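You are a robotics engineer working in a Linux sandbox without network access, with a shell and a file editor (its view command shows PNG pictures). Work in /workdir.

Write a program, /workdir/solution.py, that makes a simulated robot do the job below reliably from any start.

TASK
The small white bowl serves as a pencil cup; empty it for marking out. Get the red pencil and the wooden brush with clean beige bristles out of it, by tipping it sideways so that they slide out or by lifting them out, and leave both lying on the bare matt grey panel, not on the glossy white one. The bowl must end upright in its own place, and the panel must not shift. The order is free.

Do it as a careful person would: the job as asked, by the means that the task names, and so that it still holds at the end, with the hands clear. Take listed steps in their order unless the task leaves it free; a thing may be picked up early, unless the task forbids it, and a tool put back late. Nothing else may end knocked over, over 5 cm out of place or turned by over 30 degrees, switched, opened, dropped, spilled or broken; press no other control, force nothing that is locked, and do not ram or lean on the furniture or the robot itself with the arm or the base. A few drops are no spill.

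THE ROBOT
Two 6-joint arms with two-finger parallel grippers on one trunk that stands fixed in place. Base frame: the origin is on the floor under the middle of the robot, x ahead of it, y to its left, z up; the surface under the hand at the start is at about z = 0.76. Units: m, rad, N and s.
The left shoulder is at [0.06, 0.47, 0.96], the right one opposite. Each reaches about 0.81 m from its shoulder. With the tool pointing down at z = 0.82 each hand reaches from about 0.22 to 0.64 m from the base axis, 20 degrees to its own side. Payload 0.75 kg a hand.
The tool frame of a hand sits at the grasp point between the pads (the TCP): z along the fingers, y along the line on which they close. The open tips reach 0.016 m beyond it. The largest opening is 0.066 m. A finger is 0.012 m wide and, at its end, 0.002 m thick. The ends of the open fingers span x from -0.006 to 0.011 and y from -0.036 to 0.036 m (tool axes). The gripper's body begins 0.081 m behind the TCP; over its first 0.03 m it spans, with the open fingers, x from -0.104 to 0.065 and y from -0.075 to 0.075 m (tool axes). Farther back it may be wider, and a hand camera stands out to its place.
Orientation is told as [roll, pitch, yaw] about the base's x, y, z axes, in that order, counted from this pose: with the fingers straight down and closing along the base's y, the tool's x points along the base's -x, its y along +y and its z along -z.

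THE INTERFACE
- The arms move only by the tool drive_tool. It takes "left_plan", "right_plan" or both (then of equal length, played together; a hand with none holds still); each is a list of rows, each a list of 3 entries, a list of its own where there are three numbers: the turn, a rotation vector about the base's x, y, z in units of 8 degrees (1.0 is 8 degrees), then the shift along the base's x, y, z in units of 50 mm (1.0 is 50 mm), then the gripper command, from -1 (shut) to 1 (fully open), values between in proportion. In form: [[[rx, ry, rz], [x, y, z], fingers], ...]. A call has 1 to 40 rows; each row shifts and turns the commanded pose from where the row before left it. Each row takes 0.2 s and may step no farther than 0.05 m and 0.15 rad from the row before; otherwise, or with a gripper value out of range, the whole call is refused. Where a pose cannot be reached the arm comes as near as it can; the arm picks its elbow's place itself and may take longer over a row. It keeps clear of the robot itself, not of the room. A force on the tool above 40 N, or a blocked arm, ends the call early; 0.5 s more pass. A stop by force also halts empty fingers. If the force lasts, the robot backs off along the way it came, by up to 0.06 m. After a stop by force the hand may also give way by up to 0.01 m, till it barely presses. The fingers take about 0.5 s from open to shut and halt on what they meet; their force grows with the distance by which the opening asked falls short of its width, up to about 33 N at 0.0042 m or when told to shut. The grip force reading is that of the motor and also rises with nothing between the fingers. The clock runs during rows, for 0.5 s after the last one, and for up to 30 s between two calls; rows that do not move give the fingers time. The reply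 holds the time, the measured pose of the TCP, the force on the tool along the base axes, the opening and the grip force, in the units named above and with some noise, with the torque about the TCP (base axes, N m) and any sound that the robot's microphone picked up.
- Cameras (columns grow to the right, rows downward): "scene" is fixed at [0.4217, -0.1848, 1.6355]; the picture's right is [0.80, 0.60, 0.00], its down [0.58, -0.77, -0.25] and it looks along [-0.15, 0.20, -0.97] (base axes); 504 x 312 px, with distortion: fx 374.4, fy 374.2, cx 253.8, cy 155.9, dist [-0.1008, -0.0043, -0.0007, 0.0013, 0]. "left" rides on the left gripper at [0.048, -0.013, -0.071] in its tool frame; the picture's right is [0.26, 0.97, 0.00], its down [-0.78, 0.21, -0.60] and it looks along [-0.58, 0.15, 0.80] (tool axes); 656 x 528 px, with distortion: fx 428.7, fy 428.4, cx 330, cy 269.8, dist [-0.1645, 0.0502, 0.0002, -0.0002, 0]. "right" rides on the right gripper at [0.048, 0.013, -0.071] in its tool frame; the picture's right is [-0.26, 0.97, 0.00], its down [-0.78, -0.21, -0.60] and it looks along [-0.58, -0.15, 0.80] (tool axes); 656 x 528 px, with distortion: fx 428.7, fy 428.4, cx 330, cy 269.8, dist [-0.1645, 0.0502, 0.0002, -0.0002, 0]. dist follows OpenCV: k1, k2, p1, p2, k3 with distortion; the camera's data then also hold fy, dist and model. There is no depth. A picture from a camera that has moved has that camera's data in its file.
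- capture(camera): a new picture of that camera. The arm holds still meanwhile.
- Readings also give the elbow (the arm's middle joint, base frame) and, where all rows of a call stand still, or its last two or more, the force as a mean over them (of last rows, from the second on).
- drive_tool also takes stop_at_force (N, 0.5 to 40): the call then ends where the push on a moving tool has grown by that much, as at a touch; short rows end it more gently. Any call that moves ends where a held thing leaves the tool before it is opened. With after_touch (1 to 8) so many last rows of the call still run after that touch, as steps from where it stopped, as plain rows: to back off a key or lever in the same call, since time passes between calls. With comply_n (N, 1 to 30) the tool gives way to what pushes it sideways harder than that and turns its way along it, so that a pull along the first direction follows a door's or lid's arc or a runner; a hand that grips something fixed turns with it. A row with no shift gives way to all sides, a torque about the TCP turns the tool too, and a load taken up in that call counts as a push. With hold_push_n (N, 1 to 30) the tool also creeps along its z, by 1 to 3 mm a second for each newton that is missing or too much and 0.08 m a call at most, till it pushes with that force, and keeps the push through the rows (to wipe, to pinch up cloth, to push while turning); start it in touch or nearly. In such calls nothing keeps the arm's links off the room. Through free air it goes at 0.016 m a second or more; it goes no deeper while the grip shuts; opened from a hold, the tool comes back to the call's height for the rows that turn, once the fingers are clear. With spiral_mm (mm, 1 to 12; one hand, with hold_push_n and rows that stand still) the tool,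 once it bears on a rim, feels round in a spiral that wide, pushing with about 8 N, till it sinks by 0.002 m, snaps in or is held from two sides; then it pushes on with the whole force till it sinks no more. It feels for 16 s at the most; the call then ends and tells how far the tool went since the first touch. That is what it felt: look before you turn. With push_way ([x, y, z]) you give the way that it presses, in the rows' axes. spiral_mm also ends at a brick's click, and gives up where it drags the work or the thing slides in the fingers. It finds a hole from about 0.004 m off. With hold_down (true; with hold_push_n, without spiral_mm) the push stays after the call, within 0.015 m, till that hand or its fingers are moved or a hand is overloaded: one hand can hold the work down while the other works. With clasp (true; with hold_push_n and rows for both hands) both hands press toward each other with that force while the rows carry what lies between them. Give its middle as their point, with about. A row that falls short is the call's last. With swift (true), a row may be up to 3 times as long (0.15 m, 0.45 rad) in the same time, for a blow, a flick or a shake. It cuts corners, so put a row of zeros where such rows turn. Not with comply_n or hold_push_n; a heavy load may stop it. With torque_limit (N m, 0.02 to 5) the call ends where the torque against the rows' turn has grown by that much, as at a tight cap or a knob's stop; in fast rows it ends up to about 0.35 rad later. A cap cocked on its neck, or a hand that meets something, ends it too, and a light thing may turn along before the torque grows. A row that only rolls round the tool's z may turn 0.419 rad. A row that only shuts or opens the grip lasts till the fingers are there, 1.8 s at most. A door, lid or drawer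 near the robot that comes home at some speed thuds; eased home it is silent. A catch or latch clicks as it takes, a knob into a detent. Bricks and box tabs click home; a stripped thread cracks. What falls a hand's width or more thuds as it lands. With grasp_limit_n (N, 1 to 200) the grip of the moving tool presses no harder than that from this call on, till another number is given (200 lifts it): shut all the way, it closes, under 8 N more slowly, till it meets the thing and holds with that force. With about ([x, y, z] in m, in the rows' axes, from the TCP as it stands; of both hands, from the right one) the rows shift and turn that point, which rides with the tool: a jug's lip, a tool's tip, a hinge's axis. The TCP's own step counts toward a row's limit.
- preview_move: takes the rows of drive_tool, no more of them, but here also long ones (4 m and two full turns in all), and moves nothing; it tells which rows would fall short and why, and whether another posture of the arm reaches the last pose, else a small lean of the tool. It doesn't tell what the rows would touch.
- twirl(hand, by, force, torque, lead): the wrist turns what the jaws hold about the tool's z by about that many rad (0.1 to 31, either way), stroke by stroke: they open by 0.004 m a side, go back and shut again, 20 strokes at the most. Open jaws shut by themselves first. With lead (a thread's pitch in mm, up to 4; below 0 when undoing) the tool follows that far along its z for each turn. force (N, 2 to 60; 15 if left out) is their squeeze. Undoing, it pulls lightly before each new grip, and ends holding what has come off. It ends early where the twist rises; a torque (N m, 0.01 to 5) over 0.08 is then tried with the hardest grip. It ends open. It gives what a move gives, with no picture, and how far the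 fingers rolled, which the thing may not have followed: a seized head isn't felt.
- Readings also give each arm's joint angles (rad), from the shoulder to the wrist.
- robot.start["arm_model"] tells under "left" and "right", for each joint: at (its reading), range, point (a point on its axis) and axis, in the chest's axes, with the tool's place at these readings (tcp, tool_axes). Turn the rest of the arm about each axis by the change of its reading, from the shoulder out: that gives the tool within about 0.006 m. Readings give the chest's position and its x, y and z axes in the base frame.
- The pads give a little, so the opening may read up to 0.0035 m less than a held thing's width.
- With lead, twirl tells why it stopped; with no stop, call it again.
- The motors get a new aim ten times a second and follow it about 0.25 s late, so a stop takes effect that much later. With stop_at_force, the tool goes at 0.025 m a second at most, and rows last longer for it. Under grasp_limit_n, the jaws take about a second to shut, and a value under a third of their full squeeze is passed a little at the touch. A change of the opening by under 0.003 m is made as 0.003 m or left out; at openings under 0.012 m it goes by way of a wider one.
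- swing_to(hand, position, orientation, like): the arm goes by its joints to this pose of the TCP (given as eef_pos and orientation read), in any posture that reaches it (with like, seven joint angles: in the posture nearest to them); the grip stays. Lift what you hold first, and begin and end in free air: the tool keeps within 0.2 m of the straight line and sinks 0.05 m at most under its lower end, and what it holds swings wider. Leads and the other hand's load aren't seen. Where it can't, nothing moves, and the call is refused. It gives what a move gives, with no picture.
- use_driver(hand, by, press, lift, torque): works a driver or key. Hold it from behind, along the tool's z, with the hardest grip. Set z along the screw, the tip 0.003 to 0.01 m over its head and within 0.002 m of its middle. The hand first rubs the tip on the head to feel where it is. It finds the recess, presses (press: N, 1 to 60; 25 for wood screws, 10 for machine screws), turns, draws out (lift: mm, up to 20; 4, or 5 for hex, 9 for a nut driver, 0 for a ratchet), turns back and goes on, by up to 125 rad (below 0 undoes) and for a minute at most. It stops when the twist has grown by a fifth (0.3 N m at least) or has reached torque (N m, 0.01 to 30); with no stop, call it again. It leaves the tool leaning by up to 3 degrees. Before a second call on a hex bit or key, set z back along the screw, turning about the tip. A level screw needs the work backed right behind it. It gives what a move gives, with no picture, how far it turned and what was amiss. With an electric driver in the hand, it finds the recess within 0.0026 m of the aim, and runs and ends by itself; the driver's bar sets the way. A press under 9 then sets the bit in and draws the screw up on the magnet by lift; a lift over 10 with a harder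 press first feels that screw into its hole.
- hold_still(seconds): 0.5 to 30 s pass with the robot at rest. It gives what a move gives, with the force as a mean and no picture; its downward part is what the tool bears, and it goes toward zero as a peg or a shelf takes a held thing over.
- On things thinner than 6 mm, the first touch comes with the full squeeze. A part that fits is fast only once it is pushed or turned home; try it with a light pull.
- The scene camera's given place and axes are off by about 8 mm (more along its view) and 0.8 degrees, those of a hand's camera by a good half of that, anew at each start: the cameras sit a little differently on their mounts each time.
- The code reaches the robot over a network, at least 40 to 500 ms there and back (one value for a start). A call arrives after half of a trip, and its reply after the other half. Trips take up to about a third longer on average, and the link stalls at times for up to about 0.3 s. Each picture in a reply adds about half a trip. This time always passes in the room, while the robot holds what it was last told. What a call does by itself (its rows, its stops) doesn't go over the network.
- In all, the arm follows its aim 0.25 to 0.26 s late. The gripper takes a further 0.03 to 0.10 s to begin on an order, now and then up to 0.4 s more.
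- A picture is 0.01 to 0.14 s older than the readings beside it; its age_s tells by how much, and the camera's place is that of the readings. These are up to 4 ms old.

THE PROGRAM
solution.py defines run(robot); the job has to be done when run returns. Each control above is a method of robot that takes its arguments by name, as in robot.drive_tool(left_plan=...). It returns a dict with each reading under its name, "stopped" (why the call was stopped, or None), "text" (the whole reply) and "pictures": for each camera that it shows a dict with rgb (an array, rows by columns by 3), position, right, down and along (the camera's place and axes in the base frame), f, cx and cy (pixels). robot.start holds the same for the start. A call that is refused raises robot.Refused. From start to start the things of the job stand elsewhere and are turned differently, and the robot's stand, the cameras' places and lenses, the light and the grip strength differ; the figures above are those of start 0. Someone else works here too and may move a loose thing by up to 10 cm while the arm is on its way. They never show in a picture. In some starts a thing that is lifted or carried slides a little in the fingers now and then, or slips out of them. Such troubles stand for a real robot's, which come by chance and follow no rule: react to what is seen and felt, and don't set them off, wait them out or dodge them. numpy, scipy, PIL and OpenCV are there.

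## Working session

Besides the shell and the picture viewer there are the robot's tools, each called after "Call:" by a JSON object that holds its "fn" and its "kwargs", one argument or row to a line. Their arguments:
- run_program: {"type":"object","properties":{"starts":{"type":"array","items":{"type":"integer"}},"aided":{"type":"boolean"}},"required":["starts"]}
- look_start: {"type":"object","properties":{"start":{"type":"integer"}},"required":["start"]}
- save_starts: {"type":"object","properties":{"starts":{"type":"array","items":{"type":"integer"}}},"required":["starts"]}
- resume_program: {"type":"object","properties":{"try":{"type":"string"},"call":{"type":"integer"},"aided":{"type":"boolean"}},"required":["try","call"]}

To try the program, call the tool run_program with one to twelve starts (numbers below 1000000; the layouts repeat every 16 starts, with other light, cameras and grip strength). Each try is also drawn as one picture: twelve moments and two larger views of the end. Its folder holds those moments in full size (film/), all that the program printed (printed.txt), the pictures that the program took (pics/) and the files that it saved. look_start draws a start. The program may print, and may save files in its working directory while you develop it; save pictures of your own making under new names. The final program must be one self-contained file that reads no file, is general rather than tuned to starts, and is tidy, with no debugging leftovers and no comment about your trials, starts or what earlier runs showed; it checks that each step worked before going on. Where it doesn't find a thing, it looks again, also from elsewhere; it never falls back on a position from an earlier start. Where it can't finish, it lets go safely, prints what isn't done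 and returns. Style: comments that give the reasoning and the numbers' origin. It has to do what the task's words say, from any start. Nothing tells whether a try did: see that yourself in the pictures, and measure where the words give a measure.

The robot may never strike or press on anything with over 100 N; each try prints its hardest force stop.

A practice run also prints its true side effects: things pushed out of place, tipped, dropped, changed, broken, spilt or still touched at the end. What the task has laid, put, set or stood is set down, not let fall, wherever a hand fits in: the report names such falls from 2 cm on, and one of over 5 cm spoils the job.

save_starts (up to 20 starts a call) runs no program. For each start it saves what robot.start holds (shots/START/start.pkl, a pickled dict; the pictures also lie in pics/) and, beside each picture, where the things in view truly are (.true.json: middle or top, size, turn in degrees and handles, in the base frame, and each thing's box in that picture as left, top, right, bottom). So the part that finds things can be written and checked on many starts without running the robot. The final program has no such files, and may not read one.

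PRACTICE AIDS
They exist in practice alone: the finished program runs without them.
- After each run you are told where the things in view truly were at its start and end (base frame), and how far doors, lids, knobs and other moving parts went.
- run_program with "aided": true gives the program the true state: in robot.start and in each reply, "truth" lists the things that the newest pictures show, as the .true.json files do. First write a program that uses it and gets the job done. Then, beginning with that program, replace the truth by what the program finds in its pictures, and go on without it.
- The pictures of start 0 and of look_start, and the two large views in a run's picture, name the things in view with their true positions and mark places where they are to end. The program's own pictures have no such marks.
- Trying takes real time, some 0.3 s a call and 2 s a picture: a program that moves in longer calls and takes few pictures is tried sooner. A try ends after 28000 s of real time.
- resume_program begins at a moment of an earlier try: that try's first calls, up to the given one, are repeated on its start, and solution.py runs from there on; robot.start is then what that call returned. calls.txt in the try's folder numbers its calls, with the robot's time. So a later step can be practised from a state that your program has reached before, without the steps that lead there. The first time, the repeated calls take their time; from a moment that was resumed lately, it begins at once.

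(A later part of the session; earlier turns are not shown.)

```bash
cd /workdir && cat src/b_see.py
```

```text
# ---------------------------------------------------------------------------- seeing

class Picture:
    """A picture, the camera's pose, and its colours as log ratios against the blue mat's."""

    def __init__(self, data):
        self.lens = np.array([[data["f"], 0, data["cx"]], [0, data["fy"], data["cy"]], [0, 0, 1.0]])
        self.distortion = np.asarray(data["dist"], float)
        self.place = np.array(data["position"], float)
        self.axes = Rotation.from_matrix(np.array([data["right"], data["down"], data["along"]]).T).as_matrix()
        self.tcp = None  # set for a hand's camera

        # The offset of 6 grey levels keeps the grain of dark pixels out of the ratios.
        logs = np.log(cv2.GaussianBlur(data["rgb"].astype(np.float32), (0, 0), 0.8) + 6)
        red, green, blue = np.moveaxis(logs, -1, 0)
        warm, yellow = red - green, green - blue
        # The mat is the least red of the bright things; its colour stands for light and cast.
        bright = green > np.percentile(green, 90) - 0.7
        smooth = cv2.blur(warm, (7, 7))
        mat = bright & (smooth <= np.percentile(smooth[bright], 25))
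        self.warm, self.yellow, self.light = (a - np.median(a[mat]) for a in (warm, yellow, green))

        # The robot is black, and its parts always reach in from the picture's border.
        dark = (self.light < -0.65) & (self.warm < 0.3) & (self.yellow < 0.3)
        labels, _ = ndimage.label(np.pad(ndimage.binary_opening(dark, border_value=1), 1, constant_values=True))
        self.hidden = labels[1:-1, 1:-1] == labels[0, 0]

    def colour(self, kind):
        """How much each pixel looks like the kind's paint. Sun and shade move warm and yellow
        alike, so differences of the two hold in both. Mat, bowl and panel give up to 0.1, paint 0.35 and up."""
        if kind is PENCIL:
            return self.warm - self.yellow
        return (1.8 * self.yellow - 0.9 * self.warm) * (self.warm < 0.55)  # redder is the orange board

    def greyness(self):
        """1 on grey and white things, 0 on the mat and on coloured or dark ones."""
        return (ramp(self.warm - 0.5 * self.yellow, 0.035, 0.085) * ramp(self.light, -1.2, -0.9)
                * ramp(np.maximum(self.warm, self.yellow), 0.45, 0.35))

    def project(self, points):
        """Pixels of points; those behind or far beside the camera land outside the picture."""
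        local = (points - self.place) @ self.axes
        x, y = np.moveaxis(local[..., :2] / np.maximum(local[..., 2:], 1e-6), -1, 0)
        k1, k2, p1, p2 = self.distortion[:4]
        r2 = np.minimum(x * x + y * y, 1.5)
        gain = 1 + k1 * r2 + k2 * r2 * r2
        bent = np.stack([x * gain + 2 * p1 * x * y + p2 * (r2 + 2 * x * x),
                         y * gain + 2 * p2 * x * y + p1 * (r2 + 2 * y * y)], axis=-1)
        return np.where(r2[..., None] < 1.5, bent * np.diag(self.lens)[:2] + self.lens[:2, 2], -99.0)

    def rays(self, pixels):
        """Unit directions in which the pixels look."""
        flat = cv2.undistortPoints(np.asarray(pixels, float).reshape(-1, 1, 2), self.lens, self.distortion)[:, 0]
        return unit(np.c_[flat, np.ones(len(flat))]) @ self.axes.T

    def on_plane(self, pixels, point, normal):
        rays = self.rays(pixels)
        slope = np.minimum(rays @ normal, -0.05)  # rays that miss the plane end far away
        return self.place + rays * (((point - self.place) @ normal) / slope)[:, None]

    def sample(self, image, points, unseen=np.nan):
        """The image's values at a grid of points, and `unseen` where they are out of sight."""
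        pixels = self.project(points).astype(np.float32)
        masked = np.where(self.hidden, np.nan, image).astype(np.float32)
        values = cv2.remap(masked, pixels, None, cv2.INTER_LINEAR, borderValue=np.nan)
        return np.where(np.isnan(values), np.float32(unseen), values)


CELL = 0.002  # of the maps in which things are sought; about a pixel of the scene camera


def grid(z, near=None, reach=0.0):
    """Level grid of points round a place, or over all of the bench that the hands can reach."""
    (x0, y0), (x1, y1) = ((0.10, -0.65), (0.85, 0.65)) if near is None else (near[:2] - reach, near[:2] + reach)
    x, y = np.meshgrid(np.arange(x0, x1, CELL), np.arange(y0, y1, CELL), indexing="ij")
    return np.stack([x, y, np.full_like(x, z)], axis=-1)


def patch_contrast(grey, inside):
    """For each cell of a greyness map: how much greyer it is just inside an outline than just outside.
    `inside` holds the distance inside the outline; the bands leave 3 mm for blur and perspective."""
    inner, outer = (inside > 0.003) & (inside < 0.020), (inside < -0.003) & (inside > -0.012)
    return cv2.filter2D(grey, -1, (inner / inner.sum() - outer / outer.sum()).astype(np.float32))


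def kernel_points(reach):
    steps = np.arange(-round(reach / CELL), round(reach / CELL) + 1) * CELL
    return np.stack(np.meshgrid(steps, steps, [0.0], indexing="ij"), axis=-1)[:, :, 0]


def find_bowl(picture, near=None):
    """The middle of the bowl's rim, or None. The bowl is the only round grey patch of its size."""
    points = grid(RIM_Z, near, 0.12)
    grey = picture.sample(picture.greyness(), points, 0.5)
    score = patch_contrast(grey, BOWL_RADIUS - np.linalg.norm(kernel_points(0.075), axis=-1))
    best = np.unravel_index(score.argmax(), score.shape)
    return points[best] if score[best] > 0.55 else None


def find_panel(picture, near=None):
    """The grey panel, or None. The white panel lies on white paper, so it has no mat round it,
    and the paper is too large to fit the outline on more than two sides."""
    points = grid(PANEL_Z, None if near is None else near.middle, 0.17)
    grey = picture.sample(picture.greyness(), points, 0.5)
    yaws = np.arange(0, 180, 3) if near is None else np.degrees(near.yaw) + np.arange(-12, 13, 3)
    found, highest = None, 0.65 if near is None else 0.25  # a near look may see only a part of it
    for yaw in np.radians(yaws):
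        score = patch_contrast(grey, Panel(np.zeros(3), yaw).margin(kernel_points(0.135)))
        if near is not None:
            # What the picture leaves open stays as it was.
            score -= 2.0 * np.linalg.norm(points - near.middle, axis=-1).astype(np.float32)
        best = np.unravel_index(score.argmax(), score.shape)
        if score[best] > highest:
            found, highest = Panel(points[best], yaw), score[best]
    return found


def panel_edge_rays(picture, panel, reach):
    """Rays to the top face's edge, sought across the expected outline from the inside outward:
    the first sharp change of colour is the edge, whether the mat or the brown side follows."""
    step = 0.5 * np.linalg.norm(panel.middle - picture.place) / picture.lens[0, 0]  # half a pixel
    across = np.arange(-reach, reach, step)
    lines = []
    for axis, sign in product((0, 1), (-1, 1)):
        along = np.arange(0.008 - PANEL_HALF[1 - axis], PANEL_HALF[1 - axis] - 0.008, 0.001)
        pair = np.meshgrid(sign * (PANEL_HALF[axis] + across), along[:len(along) // 4 * 4])
        lines.append(panel.world(np.stack(pair[::1 - 2 * axis], axis=-1)))
    points = np.concatenate(lines)
    # Four neighbouring lines are averaged against the grain; chroma changes less than light does.
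    change = 0.0
    for image, weight in ((picture.warm, 1.0), (picture.yellow, 0.6), (picture.light, 0.25)):
        values = picture.sample(image, points).reshape(-1, 4, len(across)).mean(axis=1)
        change = change + (weight * ndimage.gaussian_filter1d(values, 1.5, axis=1, order=1)) ** 2
    change = np.sqrt(change)
    points = points.reshape(-1, 4, len(across), 3).mean(axis=1)
    rays = []
    for profile, line in zip(change, points):
        if np.isnan(profile).any() or profile.max() < 0.006:
            continue
        peak = np.argmax(profile > max(0.006, 0.35 * profile.max()))
        while peak + 1 < len(profile) and profile[peak + 1] > profile[peak]:
            peak += 1
        rays.append(line[peak] - picture.place)
    return unit(np.reshape(rays, (-1, 3)))


@dataclass(frozen=True)
class Sighting:
    """A long patch of paint in a picture: its centre line's two ends, laid on an assumed plane."""
    picture: Picture
    ends: np.ndarray
    whole: tuple  # for each end: is it the paint's own end, and not cut off by a finger or the border
    width: float

    def reversed(self):
        return replace(self, ends=self.ends[::-1], whole=self.whole[::-1])

    @property
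    def length(self):
        return np.linalg.norm(self.ends[1] - self.ends[0])

    @property
    def axis(self):
        return unit(self.ends[1] - self.ends[0])


def sightings(picture, kind, point, normal):
    """All patches with the kind's colour and about its width, measured on the given plane."""
    colour = np.where(picture.hidden, 0, picture.colour(kind))
    cut = ndimage.binary_dilation(picture.hidden, iterations=4, border_value=1)
    labels, _ = ndimage.label(colour > 0.17, np.ones((3, 3)))
    found = []
    for label, box in enumerate(ndimage.find_objects(labels), 1):
        patch = labels[box] == label
        if patch.sum() < 30:
            continue
        # The outline lies where the colour has fallen to half; this also sheds reflections.
        parts, _ = ndimage.label(patch & (colour[box] > 0.5 * np.percentile(colour[box][patch], 85)), np.ones((3, 3)))
        rows, columns = np.nonzero(parts == np.bincount(parts[parts > 0]).argmax())
        rows, columns = rows + box[0].start, columns + box[1].start
        if len(rows) >= 30:
            points = picture.on_plane(np.c_[columns, rows], point, normal)
            found.append(centre_line(picture, points, cut[rows, columns], normal))
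    widest = max(kind.widths[1])
    return [s for s in found if s and 0.3 * widest < s.width < 1.3 * widest + 0.004]


def centre_line(picture, points, cut, normal):
    """Fits a line through the middles of a patch's slices. It leaves out those that are cut off,
    and those that bulge because something of the same colour lies behind."""
    origin, count = np.median(points, axis=0), 20
    core = points[np.linalg.norm(points - origin, axis=1) < 0.05]
    if len(core) < 20:
        return None
    axis = np.linalg.svd(core - core.mean(axis=0), full_matrices=False)[2][0]
    side = np.cross(normal, axis)
    along, across = (points - origin) @ axis, (points - origin) @ side
    slices = ((along - along.min()) / (np.ptp(along) + 1e-9) * count).astype(int) == np.arange(count)[:, None]
    slices = slices[slices.any(axis=1)]
    if not 0.03 < np.ptp(along) < 0.25 or len(slices) < 8:
        return None
    bounds = np.array([np.percentile(across[s], (1, 99)) for s in slices])
    places, middles, widths = np.array([along[s].mean() for s in slices]), bounds.mean(axis=1), np.ptp(bounds, axis=1)
    pixel = np.linalg.norm(origin - picture.place) / picture.lens[0, 0]
    sound = ~(slices & cut).any(axis=1) & (widths < 1.3 * np.median(widths) + 2 * pixel)
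    used = np.flatnonzero(sound[1:-1]) + 1
    if len(used) < 5:
        return None
    line = np.array([0.0, np.median(middles[used])])
    for _ in range(4):
        errors = np.abs(np.polyval(line, places) - middles)
        line = np.polyfit(places[used], middles[used], 1, w=1 / (errors[used] + np.median(errors[used]) + 1e-5))
    sound &= errors < 0.002 + 1.5 * pixel
    limits = np.array([along.min(), along.max()])
    ends = origin + np.outer(limits, axis) + np.outer(np.polyval(line, limits), side)
    return Sighting(picture, ends, (sound[:2].all(), sound[-2:].all()), np.median(widths[used]))


def end_mark(sighting, kind):
    """How clearly a second patch of the colour follows beyond a metal ferrule at the sighting's end:
    the pencil's eraser, or beige bristles. Slats and the brush that is white with glue have none."""
    beyond = np.arange(0.003, 0.045 if kind is BRUSH else 0.025, 0.001)
    points = sighting.ends[1] + np.outer(beyond, sighting.axis)
    colour = sighting.picture.sample(sighting.picture.colour(kind), points[None], 0.0)[0]
    return np.minimum(colour - 0.09, colour - np.minimum.accumulate(colour)).max()


def find_stick(picture, kind, bowl, panel):
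    """A first estimate of the pencil or the brush anywhere in a picture, or None. In the bowl and on
    the panel there is nothing like them but each other; elsewhere they must show in full."""
    found = []
    for z in (RIM_Z, PANEL_Z):
        for sighting in sightings(picture, kind, z * UP, UP):
            in_bowl = np.linalg.norm((np.linspace(*sighting.ends, 9) - bowl)[:, :2], axis=1).min() < BOWL_RADIUS - 0.01
            share = sighting.length / np.ptp(kind.paint)
            marks = [end_mark(each, kind) for each in (sighting.reversed(), sighting)]
            in_full = share > 0.7 and all(sighting.whole) and (kind is PENCIL or max(marks) > 0.09)
            on_panel = panel.margin(sighting.ends.mean(axis=0)) > 0
            if in_bowl != (z == RIM_Z) or not 0.45 < share < 1.25 or not (in_bowl or on_panel or in_full):
                continue
            # Order the ends toward the blunt one; where no mark shows, that is the outer one.
            remote = np.linalg.norm(sighting.ends - (bowl if in_bowl else panel.middle), axis=1)
            order = remote if max(marks) < 0.06 else marks if kind is PENCIL else marks[::-1]
            ends = sighting.ends[np.argsort(order)]
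            stick = stick_through(kind, ends)
            if in_bowl:
                # With one end in the bowl it leans on the rim, rising by 0.35 of its length.
                inside = np.linalg.norm((stick.line(2) - bowl)[:, :2], axis=1) < BOWL_RADIUS
                raised = 0.35 * share * (int(inside[0]) - int(inside[1])) * np.array(kind.paint)
                rays = ends - picture.place
                stick = stick_through(kind, ends + rays * (raised / rays[:, 2])[:, None])
            found.append((abs(share - 1) - (in_bowl or on_panel), stick))
    return min(found, key=lambda pair: pair[0])[1] if found else None


def stick_through(kind, ends):
    axis = unit(ends[1] - ends[0])
    return Stick(kind, ends.mean(axis=0) - np.mean(kind.paint) * axis, axis)


def sight_stick(picture, guess):
    """The sighting that goes with an estimate, ordered toward the blunt end, or None."""
    kind, frame = guess.kind, axes_along(guess.axis)
    found = []
    for sighting in sightings(picture, kind, guess.middle, -frame[:, 2]):
        sighting = sighting if sighting.axis @ guess.axis > 0 else sighting.reversed()
        along, across, _ = (sighting.ends.mean(axis=0) - guess.at(np.mean(kind.paint))) @ frame
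        # The scene camera and the arm's readings together are off by up to 35 mm.
        if abs(across) < 0.04 and abs(along) < 0.06 and sighting.axis @ guess.axis > 0.9:
            found.append(sighting)
    return max(found, key=lambda s: s.length, default=None)
```

```bash
cd /workdir && cat src/c_arm.py
```

```text
# ---------------------------------------------------------------------------- moving

JOINTS = [0, 1, 3, 4, 5, 6]  # the third of the seven readings is a fixed joint
# A joint rests off its command by its sag under the arm's weight, and trails it by its friction
# in the way that it last turned. At the shoulder a reversal makes 0.045 rad, or 2 cm at the hand.
SAG = np.array([0.0, 0.0275, 0.006, 0.001, 0.001, -0.001])
FRICTION = np.array([0.0025, 0.0225, 0.007, 0.003, 0.003, 0.005])


class Arm:
    """One arm with its gripper and camera.

    Poses given to and taken from it are true ones as far as is known: `error` holds the shift and
    the turn about the TCP by which the hand lies off its readings, as found from the panel.
    """

    def __init__(self, robot, side):
        self.robot, self.side = robot, side
        start = robot.start
        model, chest = start["arm_model"][side], np.array(start["chest position"])
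        self.zero = np.array(model["at"])[JOINTS]
        self.limits = np.array(model["range"])[JOINTS]
        self.pivots = np.array(model["point"])[JOINTS] + chest
        self.hinges = unit(np.array(model["axis"])[JOINTS])
        self.zero_tcp = np.array(model["tcp"]) + chest
        self.zero_axes = Rotation.from_matrix(np.array(model["tool_axes"]).T).as_matrix()
        self.shoulder, elbow, wrist = self.pivots[[1, 2, 4]]
        self.links = np.linalg.norm([elbow - self.shoulder, wrist - elbow, self.zero_tcp - wrist], axis=1)
        # The elbow stays bent by 0.45 rad: a straighter arm no longer follows small steps.
        self.span = self.links[:2].sum() * np.cos(0.45 / 2)

        self.error, self.levelled = np.zeros(6), False
        self.opening = FULL_OPENING
        self.read(start)
        self.command = self.read_tcp, self.read_axes
        self.in_step = False  # is the robot's own command known exactly?
        self.sag, self.way = SAG, np.ones(6)

        camera = Picture(start["pictures"][side])
        self.mount = (camera.place - self.read_tcp) @ self.read_axes
        self.mount_axes = self.read_axes.T @ camera.axes
        self.mount_shift = np.zeros(3)
        self.finger_mask = camera.hidden

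    def read(self, reply):
        self.joints = np.array(reply[self.side + "_joint angles"])[JOINTS]
        self.read_tcp = np.array(reply[self.side + "_eef_pos"])
        self.read_axes = Rotation.from_euler("xyz", reply[self.side + "_orientation"]).as_matrix() @ FINGERS_DOWN
        self.grip_width = reply[self.side + "_grip_width"]

    @property
    def tcp(self):
        return self.read_tcp + self.error[:3]

    @property
    def axes(self):
        return turn(self.error[3:]) @ self.read_axes

    @property
    def holding(self):
        """Shut fingers read 4 mm or more on the pencil, and next to nothing when empty."""
        return self.opening == 0 and self.grip_width > 0.0025

    def forward(self, joints):
        """TCP, tool axes and Jacobian at these joint angles."""
        rotation, shift, hinges, pivots = np.eye(3), np.zeros(3), [], []
        for hinge, pivot, angle in zip(self.hinges, self.pivots, joints - self.zero):
            hinges.append(rotation @ hinge)
            pivots.append(rotation @ pivot + shift)
            step = turn(hinge * angle)
            rotation, shift = rotation @ step, shift + rotation @ (pivot - step @ pivot)
        tcp = rotation @ self.zero_tcp + shift
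        return tcp, rotation @ self.zero_axes, np.hstack([np.cross(hinges, tcp - pivots), hinges]).T

    def inverse(self, tcp, axes, joints):
        """Joint angles for a pose, in the posture of the given ones."""
        for _ in range(60):
            at, turned, jacobian = self.forward(joints)
            miss = np.r_[tcp - at, turn_vector(axes @ turned.T)]
            if np.abs(miss).max() < 2e-5:
                return joints
            step = np.linalg.solve(jacobian.T @ jacobian + 1e-5 * np.eye(6), jacobian.T @ miss)
            joints = np.clip(joints + step / max(1.0, np.abs(step).max() / 0.2), *self.limits.T)
        raise Setback(f"the {self.side} arm cannot reach {np.round(tcp, 2)}")

    def as_read(self, tcp, axes):
        return tcp - self.error[:3], turn(-self.error[3:]) @ axes

    def wrist(self, tcp, axes):
        """The wrist's place, from the shoulder, for one pose or many."""
        tcp, axes = self.as_read(tcp, axes)
        return tcp - self.links[2] * axes[..., 2] - self.shoulder

    def twist(self, tcp, axes):
        """Splits a pose's turn into the fingers' lean from the vertical and the roll about them,
        counted from the arm's own direction, as the last joint counts it."""
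        wrist = self.wrist(tcp, axes)
        x, z = axes[..., 0], axes[..., 2]
        upright_x = x - (z - UP) * (-x[..., 2:] / (1 - z[..., 2:]))
        roll = wrap(np.arctan2(-upright_x[..., 1], -upright_x[..., 0]) - np.arctan2(wrist[..., 1], wrist[..., 0]))
        return z[..., :2], roll

    def reaches(self, tcp, axes, spare=0.0):
        """Whether the arm takes these poses well: not stretched, folded or near a singular wrist."""
        wrist = self.wrist(tcp, axes)
        distance = np.linalg.norm(wrist, axis=-1)
        slope = np.arcsin(wrist[..., 2] / distance) - np.arccos(np.minimum(distance / self.links[:2].sum(), 1))
        forearm = unit(wrist * [1, 1, 0]) * np.cos(slope)[..., None] + UP * np.sin(slope)[..., None]
        bend = (forearm * axes[..., 2]).sum(axis=-1)
        return ((0.27 < distance) & (distance < self.span - spare) & (-0.4 < bend) & (bend < 0.88)
                & (np.abs(self.twist(tcp, axes)[1]) < 2.6))

    def within_reach(self, tcp, axes):
        """The TCP, drawn level toward the shoulder as far as the arm's length demands."""
        wrist = self.wrist(tcp, axes)
        excess = np.linalg.norm(wrist[:2]) - np.sqrt(max(self.span ** 2 - wrist[2] ** 2, 0.0))
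        return tcp - max(excess, 0.0) * unit(wrist * [1, 1, 0])

    def path(self, start, goal, pace):
        """Poses along a straight line. The hand turns the way round that its last joint allows."""
        (lean0, roll0), (lean1, roll1) = self.twist(*start), self.twist(*goal)
        yaw0, yaw1 = (roll + np.arctan2(*self.wrist(*pose)[1::-1]) for roll, pose in ((roll0, start), (roll1, goal)))
        angle = abs(yaw1 - yaw0) + np.linalg.norm(lean1 - lean0)
        count = int(max(np.linalg.norm(goal[0] - start[0]) / pace, angle / (5 * pace))) + 1
        for share in np.arange(1, count + 1) / count:
            lean = lean0 + share * (lean1 - lean0)
            tilt = turn(np.array([lean[1], -lean[0], 0.0]) / np.sinc(np.arcsin(np.linalg.norm(lean)) / np.pi))
            yaw = yaw0 + share * (yaw1 - yaw0)
            yield start[0] + share * (goal[0] - start[0]), tilt @ turn(yaw * UP) @ FINGERS_DOWN

    def move(self, *poses, pace=0.022, fine=False):
        """Goes through the poses, by `pace` per row, with each joint's sag and friction added to the
        command. A fine move is a short one, for which the sag just measured still holds."""
        rows, joints, before = [], self.joints, self.joints
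        sag, way, command = self.sag if fine else SAG, self.way, self.command
        for start, goal in zip(((self.tcp, self.axes),) + poses, poses):
            for pose in self.path(start, goal, pace):
                stations = [joints, self.inverse(*self.as_read(*pose), joints)]
                joints = stations[1]
                turning = np.abs(joints - before) > 0.003  # less is within the encoders' steps
                shoulder, way = way[1], np.where(turning, np.sign(joints - before), way)
                before = np.where(turning, joints, before)
                # The shoulder takes up its slack in a row of its own, or the other joints would run ahead.
                for station in stations[int(way[1] == shoulder):]:
                    aim = self.forward(station - sag + way * FRICTION)[:2]
                    rows += self.rows(command, aim)
                    command = aim
        self.drive(rows + 2 * fine * self.rows(command, command))
        self.command, self.way, self.sag = command, way, sag + self.joints - joints

    def approach(self, tcp, axes, direction, stops):
        """Comes down to a pose along a direction, halting at these distances before it. Each leg makes
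        up for what the last one left over. The shoulder does not reverse, as that would spoil it;
        the hand rather leans a trifle: a degree counts as a millimetre."""
        weights = np.array([1.0, 1.0, 1.0, 0.06, 0.06, 0.06])
        for distance in stops:
            goal, goal_axes = self.as_read(tcp - distance * direction, axes)
            joints = self.joints
            for _ in range(3):
                at, turned, jacobian = self.forward(joints)
                miss = np.r_[goal - at, turn_vector(goal_axes @ turned.T)] + jacobian @ (joints - self.joints)
                joints = self.joints + lsq_linear(np.vstack([jacobian * weights[:, None], 0.005 * np.eye(6)]),
                                                  np.r_[miss * weights, np.zeros(6)], ([-1, 0, -1, -1, -1, -1], 1)).x
            at, turned, _ = self.forward(joints)
            self.move((at + self.error[:3], turn(self.error[3:]) @ turned), pace=0.008, fine=True)

    def rows(self, start, goal):
        rotation, shift = turn_vector(goal[1] @ start[1].T), goal[0] - start[0]
        count = int(max(np.linalg.norm(rotation) / 0.145, np.linalg.norm(shift) / 0.048)) + 1
        return [[(rotation / count / np.radians(8)).tolist(), (shift / count / 0.05).tolist(),
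                 2 * self.opening / FULL_OPENING - 1]] * count

    def drive(self, rows):
        for first in range(0, len(rows), 40):
            reply = self.robot.drive_tool(**{self.side + "_plan": rows[first:first + 40]})
            self.read(reply)
            if reply["stopped"]:
                # A stop leaves the command about where the hand is.
                self.command, self.in_step = (self.read_tcp, self.read_axes), False
                self.sag = self.way * FRICTION
                raise Setback(f"the {self.side} arm stopped: {reply['stopped']}")

    def grip(self, opening):
        self.opening = opening
        self.drive(self.rows(self.command, self.command))

    def park(self):
        """Ahead of its own shoulder and high up, the hand is clear of the work and of the scene camera's
        view. Rows only add to a command that is not told; a swing to the same place makes it known."""
        place = self.shoulder + [0.25, 0.0, 0.04]
        if np.linalg.norm(self.read_tcp - place) > 0.04 or self.opening < FULL_OPENING:
            self.opening = FULL_OPENING
            self.move((place + self.error[:3], turn(self.error[3:]) @ FINGERS_DOWN), pace=0.03)
        if not self.in_step:
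            reply = self.robot.swing_to(hand=self.side, position=place.tolist(), orientation=[0.0, 0.0, 0.0],
                                        like=np.insert(self.joints, 2, 0.0).tolist())
            self.read(reply)
            self.command, self.in_step = (place, FINGERS_DOWN), not reply["stopped"]

    def rise(self, height):
        if self.tcp[2] < height:
            self.move((self.within_reach(np.r_[self.tcp[:2], height], self.axes), self.axes))

    def sink_and_open(self):
        """Lets go of a thing without a plan: straight down, till it touches or is just over the panel's height.
        Friction alone changes the force reading by 15 N or more as the arm sets off, hence the high stop."""
        low = np.r_[self.command[0][:2], PANEL_Z + TIP_REACH + 0.015], self.command[1]
        reply = self.robot.drive_tool(**{self.side + "_plan": self.rows(self.command, low)}, stop_at_force=25)
        self.read(reply)
        self.command, self.in_step = (self.read_tcp, self.read_axes), False
        self.grip(self.grip_width + 0.01)

    def look(self):
        """A picture from the wide open hand, with the best estimate of the camera's true pose."""
        picture = Picture(self.robot.capture(camera=self.side)["pictures"][self.side])
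        self.read_axes = picture.axes @ self.mount_axes.T
        self.read_tcp = picture.place - self.read_axes @ self.mount
        # Only the fingers are dark in every picture; shadows and dark things behind them drop out.
        self.finger_mask = self.finger_mask & picture.hidden
        picture.hidden &= ndimage.binary_dilation(self.finger_mask, iterations=8)
        self.align_camera(picture)
        picture.tcp = self.tcp
        picture.place = self.tcp + self.axes @ (self.mount + self.mount_shift)
        picture.axes = self.axes @ self.mount_axes
        return picture

    def align_camera(self, picture):
        """The camera sits up to a centimetre off its given place. The two fingertips' corners are
        known points of the hand, so their pixels tell by how much."""
        corners = np.array([[TIP_HALF_WIDTH, side * FULL_OPENING / 2, TIP_REACH] for side in (-1, 1)])

        def pixels(points, shift=0.0):
            return picture.project(self.read_tcp + (points - shift) @ self.read_axes.T)

        rows, columns = np.nonzero(ndimage.binary_opening(self.finger_mask, iterations=2))
        dark, seen = np.c_[columns, rows], []
        for corner in corners:
            expected = pixels(corner)
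            outward = unit(pixels(corner + [0.001, -0.001 * np.sign(corner[1]), 0.0]) - expected)
            near = dark[np.linalg.norm(dark - expected, axis=1) < 90]
            if len(near) < 100:
                return
            seen.append(near[np.argsort(near @ outward)[-3:]].mean(axis=0) + 1.5 * outward)
        fit = least_squares(lambda shift: (pixels(corners, shift) - seen).ravel(), np.zeros(3), x_scale=0.01)
        if np.abs(fit.fun).max() < 5 and np.linalg.norm(fit.x) < 0.025:
            self.mount_shift = fit.x


# ---------------------------------------------------------------------------- measuring

def shifted_rays(picture, rays, error):
    """A hand camera's place and rays if the hand lay off by `error` (shift, turn about the TCP)."""
    rotation = turn(error[3:])
    return picture.tcp + error[:3] + rotation @ (picture.place - picture.tcp), rays @ rotation.T


def measure_panel(arm, picture, guess):
    """Fits the panel to its edges in a hand's picture, or returns None. As the panel is level and its
    size known, the edges also tell the hand's true height and lean, which go into arm.error."""
    found = find_panel(picture, guess)
    if found is None:
        return None
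    # The unknowns' likely sizes: the panel's shift and yaw, then the hand's height and lean.
    # Readings are off by millimetres and degrees at first, and then drift a little with posture.
    sizes = np.r_[0.01, 0.01, 0.06, [0.002, 0.012, 0.012] if arm.levelled else [0.006, 0.06, 0.06]]

    def unpack(x):
        return Panel(found.middle + [x[0], x[1], 0.0], found.yaw + x[2]), np.r_[0.0, 0.0, x[3:], 0.0]

    def misses(x, rays):
        panel, error = unpack(x)
        place, rays = shifted_rays(picture, rays, error)
        ranges = (PANEL_Z - place[2]) / rays[:, 2]
        return panel.margin(place + rays * ranges[:, None]) / ranges * picture.lens[0, 0]

    x, rays = np.zeros(6), panel_edge_rays(picture, found, 0.014)
    if len(rays) < 20:
        return None
    for pixels in (10.0, 3.0, 1.0):
        # Edge points far off the outline (a thing lying across it, a shadow) lose their weight.
        x = least_squares(lambda x: np.r_[0.7 * np.arcsinh(misses(x, rays) / pixels), x / sizes], x, x_scale=0.01).x
    if (np.abs(misses(x, rays)) < 2).sum() < max(20, 0.5 * len(rays)):
        return None
    panel, error = unpack(x)
    arm.error[2] += error[2]
    arm.error[3:] = turn_vector(turn(error[3:]) @ turn(arm.error[3:]))
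    return panel


def measure_stick(seen, guess):
    """Fits a stick to its sightings from several places of one hand. Depth comes from the parallax
    and from the paint's known length. The result holds for the hand as it stood at the last one.
    Returns the stick and the misfit, which is large if it has moved between the pictures."""
    kind, pictures = guess.kind, [sighting.picture for sighting in seen]
    yaw, rise = np.arctan2(guess.axis[1], guess.axis[0]), np.arcsin(guess.axis[2])
    rays = [unit(sighting.ends - sighting.picture.place) for sighting in seen]
    # The unknowns count in their likely sizes: the stick's shift, yaw and rise, the arm's yaw, and the
    # drift of the hand's error up to the next picture. That error of some 0.05 rad turns with the hand.
    sizes = [[0.03, 0.03, 0.02, 0.2, 0.3, 0.05]]
    for this, then in zip(pictures, pictures[1:]):
        way, angle = np.linalg.norm(then.tcp - this.tcp), np.linalg.norm(turn_vector(this.axes.T @ then.axes))
        sizes.append(np.repeat([0.0003 + 0.008 * way + 0.005 * angle, 0.001 + 0.03 * way + 0.03 * angle], 3))

    def unpack(x):
        (*shift, swing, tilt, arm_yaw), *drifts = x.reshape(-1, 6) * sizes
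        errors = np.cumsum([np.zeros(6)] + drifts[::-1], axis=0)[::-1]
        errors[:, :3] += np.cross(arm_yaw * UP, [picture.tcp - pictures[-1].tcp for picture in pictures])
        return Stick(kind, guess.middle + shift, heading(yaw + swing, rise + tilt)), errors

    def misses(x):
        (stick, errors), result = unpack(x), [x]
        for sighting, pair, error in zip(seen, rays, errors):
            place, pair = shifted_rays(sighting.picture, pair, error)
            gap = place - stick.middle
            for ray, whole, paint, outward in zip(pair, sighting.whole, kind.paint, (-1, 1)):
                cosine = ray @ stick.axis
                sine = np.sqrt(1 - cosine ** 2)
                beyond = (gap @ stick.axis - cosine * (gap @ ray)) / sine - paint * sine
                # Seen aslant, the paint's far end shows by its upper edge, and the handle's butt by its lower.
                edge = 1.0 if outward * cosine > 0 else -0.5 if kind is BRUSH and outward > 0 else 0.0
                beyond -= 0.5 * kind.thickness * cosine * edge
                # The centre line is seen to 0.4 mm; an end to 2 mm, but now and then it is far off.
                beside = gap @ np.cross(ray, stick.axis) / sine
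                result.append([beside / 0.0004, whole * 1.5 * np.arcsinh(beyond / 0.002)])
        return np.concatenate(result)

    fit = least_squares(misses, np.zeros(6 * len(seen)))
    return unpack(fit.x)[0], np.sqrt(2 * fit.cost)
```

```bash
cd /workdir && cat src/d_plan.py
```

```text
# ---------------------------------------------------------------------------- planning

BITE = 0.0085    # the stick's axis lies this far above the fingertips: a sure hold, and little to fall
PLAY = 0.005     # between each finger and the stick, on the way in and out
CARRY_Z = 0.865  # a level stick clears the rim and one that still leans on it (0.845)


@dataclass(frozen=True)
class Bench:
    """What is known of the things; sticks maps each kind that was found to its place."""
    picture: Picture
    panel: Panel
    bowl: np.ndarray
    sticks: dict

    def floor(self, point):
        return PANEL_Z if self.panel.margin(point) > -0.005 else TABLE_Z

    def others(self, kind):
        return [stick for stick in self.sticks.values() if stick.kind is not kind]

    def aligned(self, panel):
        """The same bench as a camera has it that sees the panel there."""
        shift, picture = panel.middle - self.panel.middle, copy(self.picture)
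        picture.place = picture.place + shift
        sticks = {kind: stick.shifted(shift) for kind, stick in self.sticks.items()}
        return Bench(picture, panel, self.bowl + shift, sticks)


@dataclass(frozen=True)
class Hold:
    """How a hand holds a stick: the stick in the tool's axes."""
    arm: Arm
    stick: Stick

    @property
    def opening(self):
        return self.stick.kind.width(-self.stick.middle @ self.stick.axis) + 2 * PLAY

    def pose(self, middle, axis):
        """The hand's pose that has the stick at this place; for one place or many."""
        own = self.stick.axis
        side = np.array([0.0, np.sign(own[0]), 0.0])
        axes = axes_along(axis) @ np.array([own, side, np.cross(own, side)])
        return middle - axes @ self.stick.middle, axes

    def placed(self, tcp, axes):
        """Where the stick is with the hand in this pose."""
        return Stick(self.stick.kind, tcp + axes @ self.stick.middle, axes @ self.stick.axis)


def gripper_points(opening):
    """Points on the fingers, which taper to their tips, and on the underside of the gripper's body."""
    fingers = [(x * (TIP_HALF_WIDTH + 0.15 * d), side * (opening / 2 + outer * (0.002 + 0.41 * d)), TIP_REACH - d)
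               for d in (0, 0.004, 0.008, 0.013, 0.02, 0.03, 0.045, 0.06)
               for x, side, outer in product((-1, 0, 1), (-1, 1), (0, 1))]
    body = [(x, y, -0.078) for x in np.linspace(-0.104, 0.065, 9) for y in np.linspace(-0.075, 0.075, 7)
            if abs(x) < 0.045 or abs(y) < 0.03]
    return np.array(fingers), np.array(body)


def bowl_distance(points, bowl):
    wall = np.array([np.interp(np.linspace(0, 4, 41), range(5), part) for part in BOWL_WALL]).T
    section = np.stack([np.linalg.norm((points - bowl)[..., :2], axis=-1), points[..., 2] - TABLE_Z], axis=-1)
    return cKDTree(wall).query(section)[0] - 0.003  # the wall's half thickness


def stick_distance(points, stick):
    place = np.clip((points - stick.middle) @ stick.axis, -stick.kind.length / 2, stick.kind.length / 2)
    return np.linalg.norm(points - stick.at(place), axis=-1) - stick.kind.width(place) / 2


def clearance(hold, tcp, axes, bench, opening=None, wedging=False):
    """The room that the hand has to spare in a pose; negative if it is too tight. When it is
    wedging, a finger may push the other stick aside, which just gives way, but never the bowl."""
    fingers, body = (tcp + points @ axes.T for points in gripper_points(opening or hold.opening))
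    room = [bowl_distance(fingers, bench.bowl).min() - 0.004, bowl_distance(body, bench.bowl).min() - 0.012,
            body[:, 2].min() - PANEL_Z - 0.02]
    for other in bench.others(hold.stick.kind):
        room += [stick_distance(body, other).min() - 0.012] + [stick_distance(fingers, other).min()] * (not wedging)
    return min(room)


def gap_beside(hold, tcp, axes, other):
    """The gap between the two sticks where a finger passes, and the side (the tool's y) that it is on."""
    places = np.linspace(-0.5, 0.5, 60) * other.kind.length
    x, y, z = ((other.at(places) - tcp) @ axes).T
    gaps = np.abs(y) - other.kind.width(places) / 2 - (hold.opening / 2 - PLAY)
    gaps[(np.abs(x) > TIP_HALF_WIDTH + 0.008) | (z > TIP_REACH + other.kind.thickness)] = np.inf
    return gaps.min(), np.sign(y[gaps.argmin()])


def lies_under(stick, other):
    apart = other.line(50)[:, None] - stick.line(50)
    return ((np.linalg.norm(apart[..., :2], axis=-1) < 0.008) & (apart[..., 2] > 0.004)).any()


def strain(arm, tcp, axes):
    """A cost for working in these poses: the hand had better be upright and untwisted, the arm not stretched."""
    lean = np.arccos(np.minimum(-axes[..., 2, 2], 1.0))
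    stretch = ramp(np.linalg.norm(arm.wrist(tcp, axes), axis=-1), arm.span - 0.03, arm.span)
    raised = tcp + UP * np.maximum(CARRY_Z - tcp[..., 2:], 0.03)
    usable = arm.reaches(tcp, axes) & arm.reaches(raised, axes) & (lean < 0.66)
    return np.where(usable, (lean / 0.6) ** 2 + 0.4 * stretch + 0.06 * arm.twist(tcp, axes)[1] ** 2, np.inf)


def lies_flat(stick):
    return stick.middle[2] < PANEL_Z + 0.015 and abs(stick.axis[2]) < 0.15


def lies_on(stick, panel):
    """Wholly on the panel, to within the 3 mm that a survey can tell."""
    return lies_flat(stick) and panel.margin(stick.line()).min() > -0.003


def grasps(arm, stick, bench):
    """All ways in which the arm can take the stick, each with its cost."""
    kind, flat, others = stick.kind, lies_flat(stick), bench.others(stick.kind)
    covered = any(lies_under(stick, other) for other in others)  # lifting it would fling the other off
    bite = kind.thickness / 2 + 0.0015 if flat else BITE  # the tips just bear on the top under it
    for place, way, lean in product(np.arange(-0.060, 0.076, 0.005), (-1, 1), np.radians(np.arange(-35, 36, 5))):
        axis = np.array([way * np.cos(lean), 0.0, -way * np.sin(lean)])
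        hold = Hold(arm, Stick(kind, (TIP_REACH - bite) * UP - place * axis, axis))
        tcp, axes = hold.pose(stick.middle, stick.axis)
        # Off a flat top a leaning finger would get only one corner beside the stick.
        cost = strain(arm, tcp, axes) + (place / 0.018) ** 2 + (lean / (0.2 if flat else 0.8)) ** 2
        if not np.isfinite(cost) or (flat and abs(lean) > 0.36):
            continue
        # The ends are a last resort, and so is the brush's flat ferrule, which rolls it onto its edge.
        cost += 5.0 * (not max(kind.paint[0] + 0.015, -0.031) < place < 0.056)
        # At the panel's edge a single fingertip would bear on it, and drag it along as it shuts.
        cost += 3.0 * (flat and abs(bench.panel.margin(stick.at(place))) < hold.opening / 2 + 0.008)
        gap, side = min((gap_beside(hold, tcp, axes, other) for other in others), default=(np.inf, 0))
        # Where the two lie close, as after a slip, the fingertip aims at the middle of the gap.
        aside = side * np.clip(PLAY + 0.001 - gap / 2, 0, PLAY - 0.001)
        hold = replace(hold, stick=hold.stick.shifted([0.0, aside, 0.0]))
        room = clearance(hold, *hold.pose(stick.middle, stick.axis), bench, wedging=True)
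        if room > 0 and gap > -0.005:
            yield float(cost + 2.0 * ramp(room, 0.005, 0.0) + 5.0 * ramp(gap, 0.011, -0.005) + 4.0 * covered), hold


def panel_spots(kind, bench, arm):
    """Places (middles, axes, costs) where the stick lies wholly on the panel and there is room for
    both. A slant of some 25 degrees leaves the most margin, as they are nearly as long as the panel."""
    panel = bench.panel
    across, along, slant, way = np.array(list(product(
        np.arange(-0.048, 0.049, 0.004), (-0.008, 0.0, 0.008), np.radians(np.arange(-40, 41, 5)), (0, np.pi)))).T
    middles = panel.world(np.c_[across, along]) + UP * kind.thickness / 2
    yaws = panel.yaw + np.pi / 2 + slant + way
    axes = heading(yaws, 0 * yaws).T
    lines = middles[:, None] + axes[:, None] * (np.linspace(-0.5, 0.5, 9) * kind.length)[:, None]
    margin = panel.margin(lines).min(axis=1) - 0.004  # less the half width of its ends
    others = bench.others(kind)
    gaps, costs = [stick_distance(lines, other).min(axis=1) - kind.width(0.08) / 2 for other in others], 0.0
    if not any(lies_on(other, panel) for other in others):
        # The other one is still to come, and can take the mirrored place; 0.014 is the two half widths.
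        gaps.append(2 * np.abs(np.cross(middles - panel.middle, axes)[:, 2]) - 0.014)
        # The first takes the far side if it can, which leaves the easier side to the second.
        costs = 0.8 * ((middles - panel.middle) @ (arm.shoulder - panel.middle) > 0)
    gap = np.min(gaps, axis=0)
    costs = costs + 2.0 * ramp(margin, 0.012, 0.0) + 1.5 * ramp(gap, 0.030, 0.012)
    usable = (margin > 0.001) & (gap > 0.014)
    return middles[usable], axes[usable], costs[usable]


def mat_spots(kind, bench, taker):
    """Places on the bare mat, well away from all that the survey showed, from which the taking
    arm can pick the stick up again."""
    picture, points = bench.picture, grid(TABLE_Z)
    mat = (picture.greyness() < 0.5) & (np.maximum(picture.warm, picture.yellow) < 0.2) & (picture.light > -0.65)
    bare = ndimage.binary_closing(picture.sample(mat, points, 0.0) > 0.5, iterations=2)
    bare &= bench.panel.margin(points) < 0
    bare &= np.linalg.norm((points - bench.bowl)[..., :2], axis=-1) > BOWL_RADIUS
    free = ndimage.distance_transform_edt(bare) * CELL
    x, y, yaws = np.array(list(product(
        np.arange(0.24, 0.62, 0.015), np.arange(-0.30, 0.31, 0.015), np.radians(np.arange(0, 360, 15))))).T
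    middles, axes = np.c_[x, y, 0 * x + TABLE_Z + kind.thickness / 2], heading(yaws, 0 * yaws).T
    lines = middles[:, None] + axes[:, None] * (np.linspace(-0.5, 0.5, 7) * kind.length)[:, None]
    cells = np.moveaxis((lines - points[0, 0])[..., :2] / CELL, -1, 0)
    room = ndimage.map_coordinates(free, cells, order=0).min(axis=1)
    # The survey may be off by 25 mm against the hand.
    usable = room > 0.032
    middles, axes, costs = middles[usable], axes[usable], 2.0 * ramp(room[usable], 0.06, 0.03)
    tcps = middles + 0.015 * unit(middles - taker.shoulder)  # with some reach to spare
    takes = [strain(taker, tcps, axes_along(way * axes) @ turn([0, lean, 0])) + (lean / 0.2) ** 2
             for way, lean in product((-1, 1), (-0.25, -0.12, 0.0))]
    costs = costs + np.min(takes, axis=0)
    best = np.argsort(costs)[:min(1500, np.isfinite(costs).sum())]
    return middles[best], axes[best], costs[best]


def best_spot(hold, spots, bench):
    """The cost of the best of the spots for a stick held this way, and the stick as it would lie."""
    middles, axes, costs = spots
    if len(costs):
        tcps, turns = hold.pose(middles, axes)
        costs = costs + strain(hold.arm, tcps, turns)
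        for i in np.argsort(costs)[:25]:
            if np.isfinite(costs[i]) and clearance(hold, tcps[i], turns[i], bench) > 0:
                return costs[i], Stick(hold.stick.kind, middles[i], axes[i])
    return np.inf, None


@dataclass(frozen=True)
class Plan:
    cost: float
    hold: Hold
    spot: Stick
    final: bool  # on the panel, rather than on the mat for the other hand


def repeats(hold, failed):
    """A cost for a hold that is like those that have failed, so that the next try goes another way."""
    alike = [other.stick for other in failed if other.arm is hold.arm and other.stick.kind is hold.stick.kind]
    return sum(0.6 + 0.9 * (np.linalg.norm(other.line(2) - hold.stick.line(2)) < 0.025) for other in alike)


def plan_move(stick, bench, arm, arms, failed):
    """The best way to bring a stick to the panel with this arm, or None. Neither arm reaches both the
    bowl and the panel everywhere; then one lays it on the mat, and the other, if nearer, goes on."""
    options = [(cost + repeats(hold, failed), hold) for cost, hold in grasps(arm, stick, bench)]
    options.sort(key=lambda option: option[0])
    taker = next(other for other in arms if other is not arm)
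    mine, theirs = (np.linalg.norm(bench.panel.middle - each.shoulder) for each in (arm, taker))
    best = Plan(np.inf, None, None, False)
    for final, extra in ((True, 0.0), (False, 2.5)):
        if not options or options[0][0] + extra >= best.cost or (not final and mine < theirs):
            break
        spots = panel_spots(stick.kind, bench, arm) if final else mat_spots(stick.kind, bench, taker)
        for cost, hold in options:
            if cost + extra >= best.cost:
                break
            spot_cost, spot = best_spot(hold, spots, bench)
            if cost + extra + spot_cost < best.cost:
                best = Plan(cost + extra + spot_cost, hold, spot, final)
    return best if best.hold else None
```

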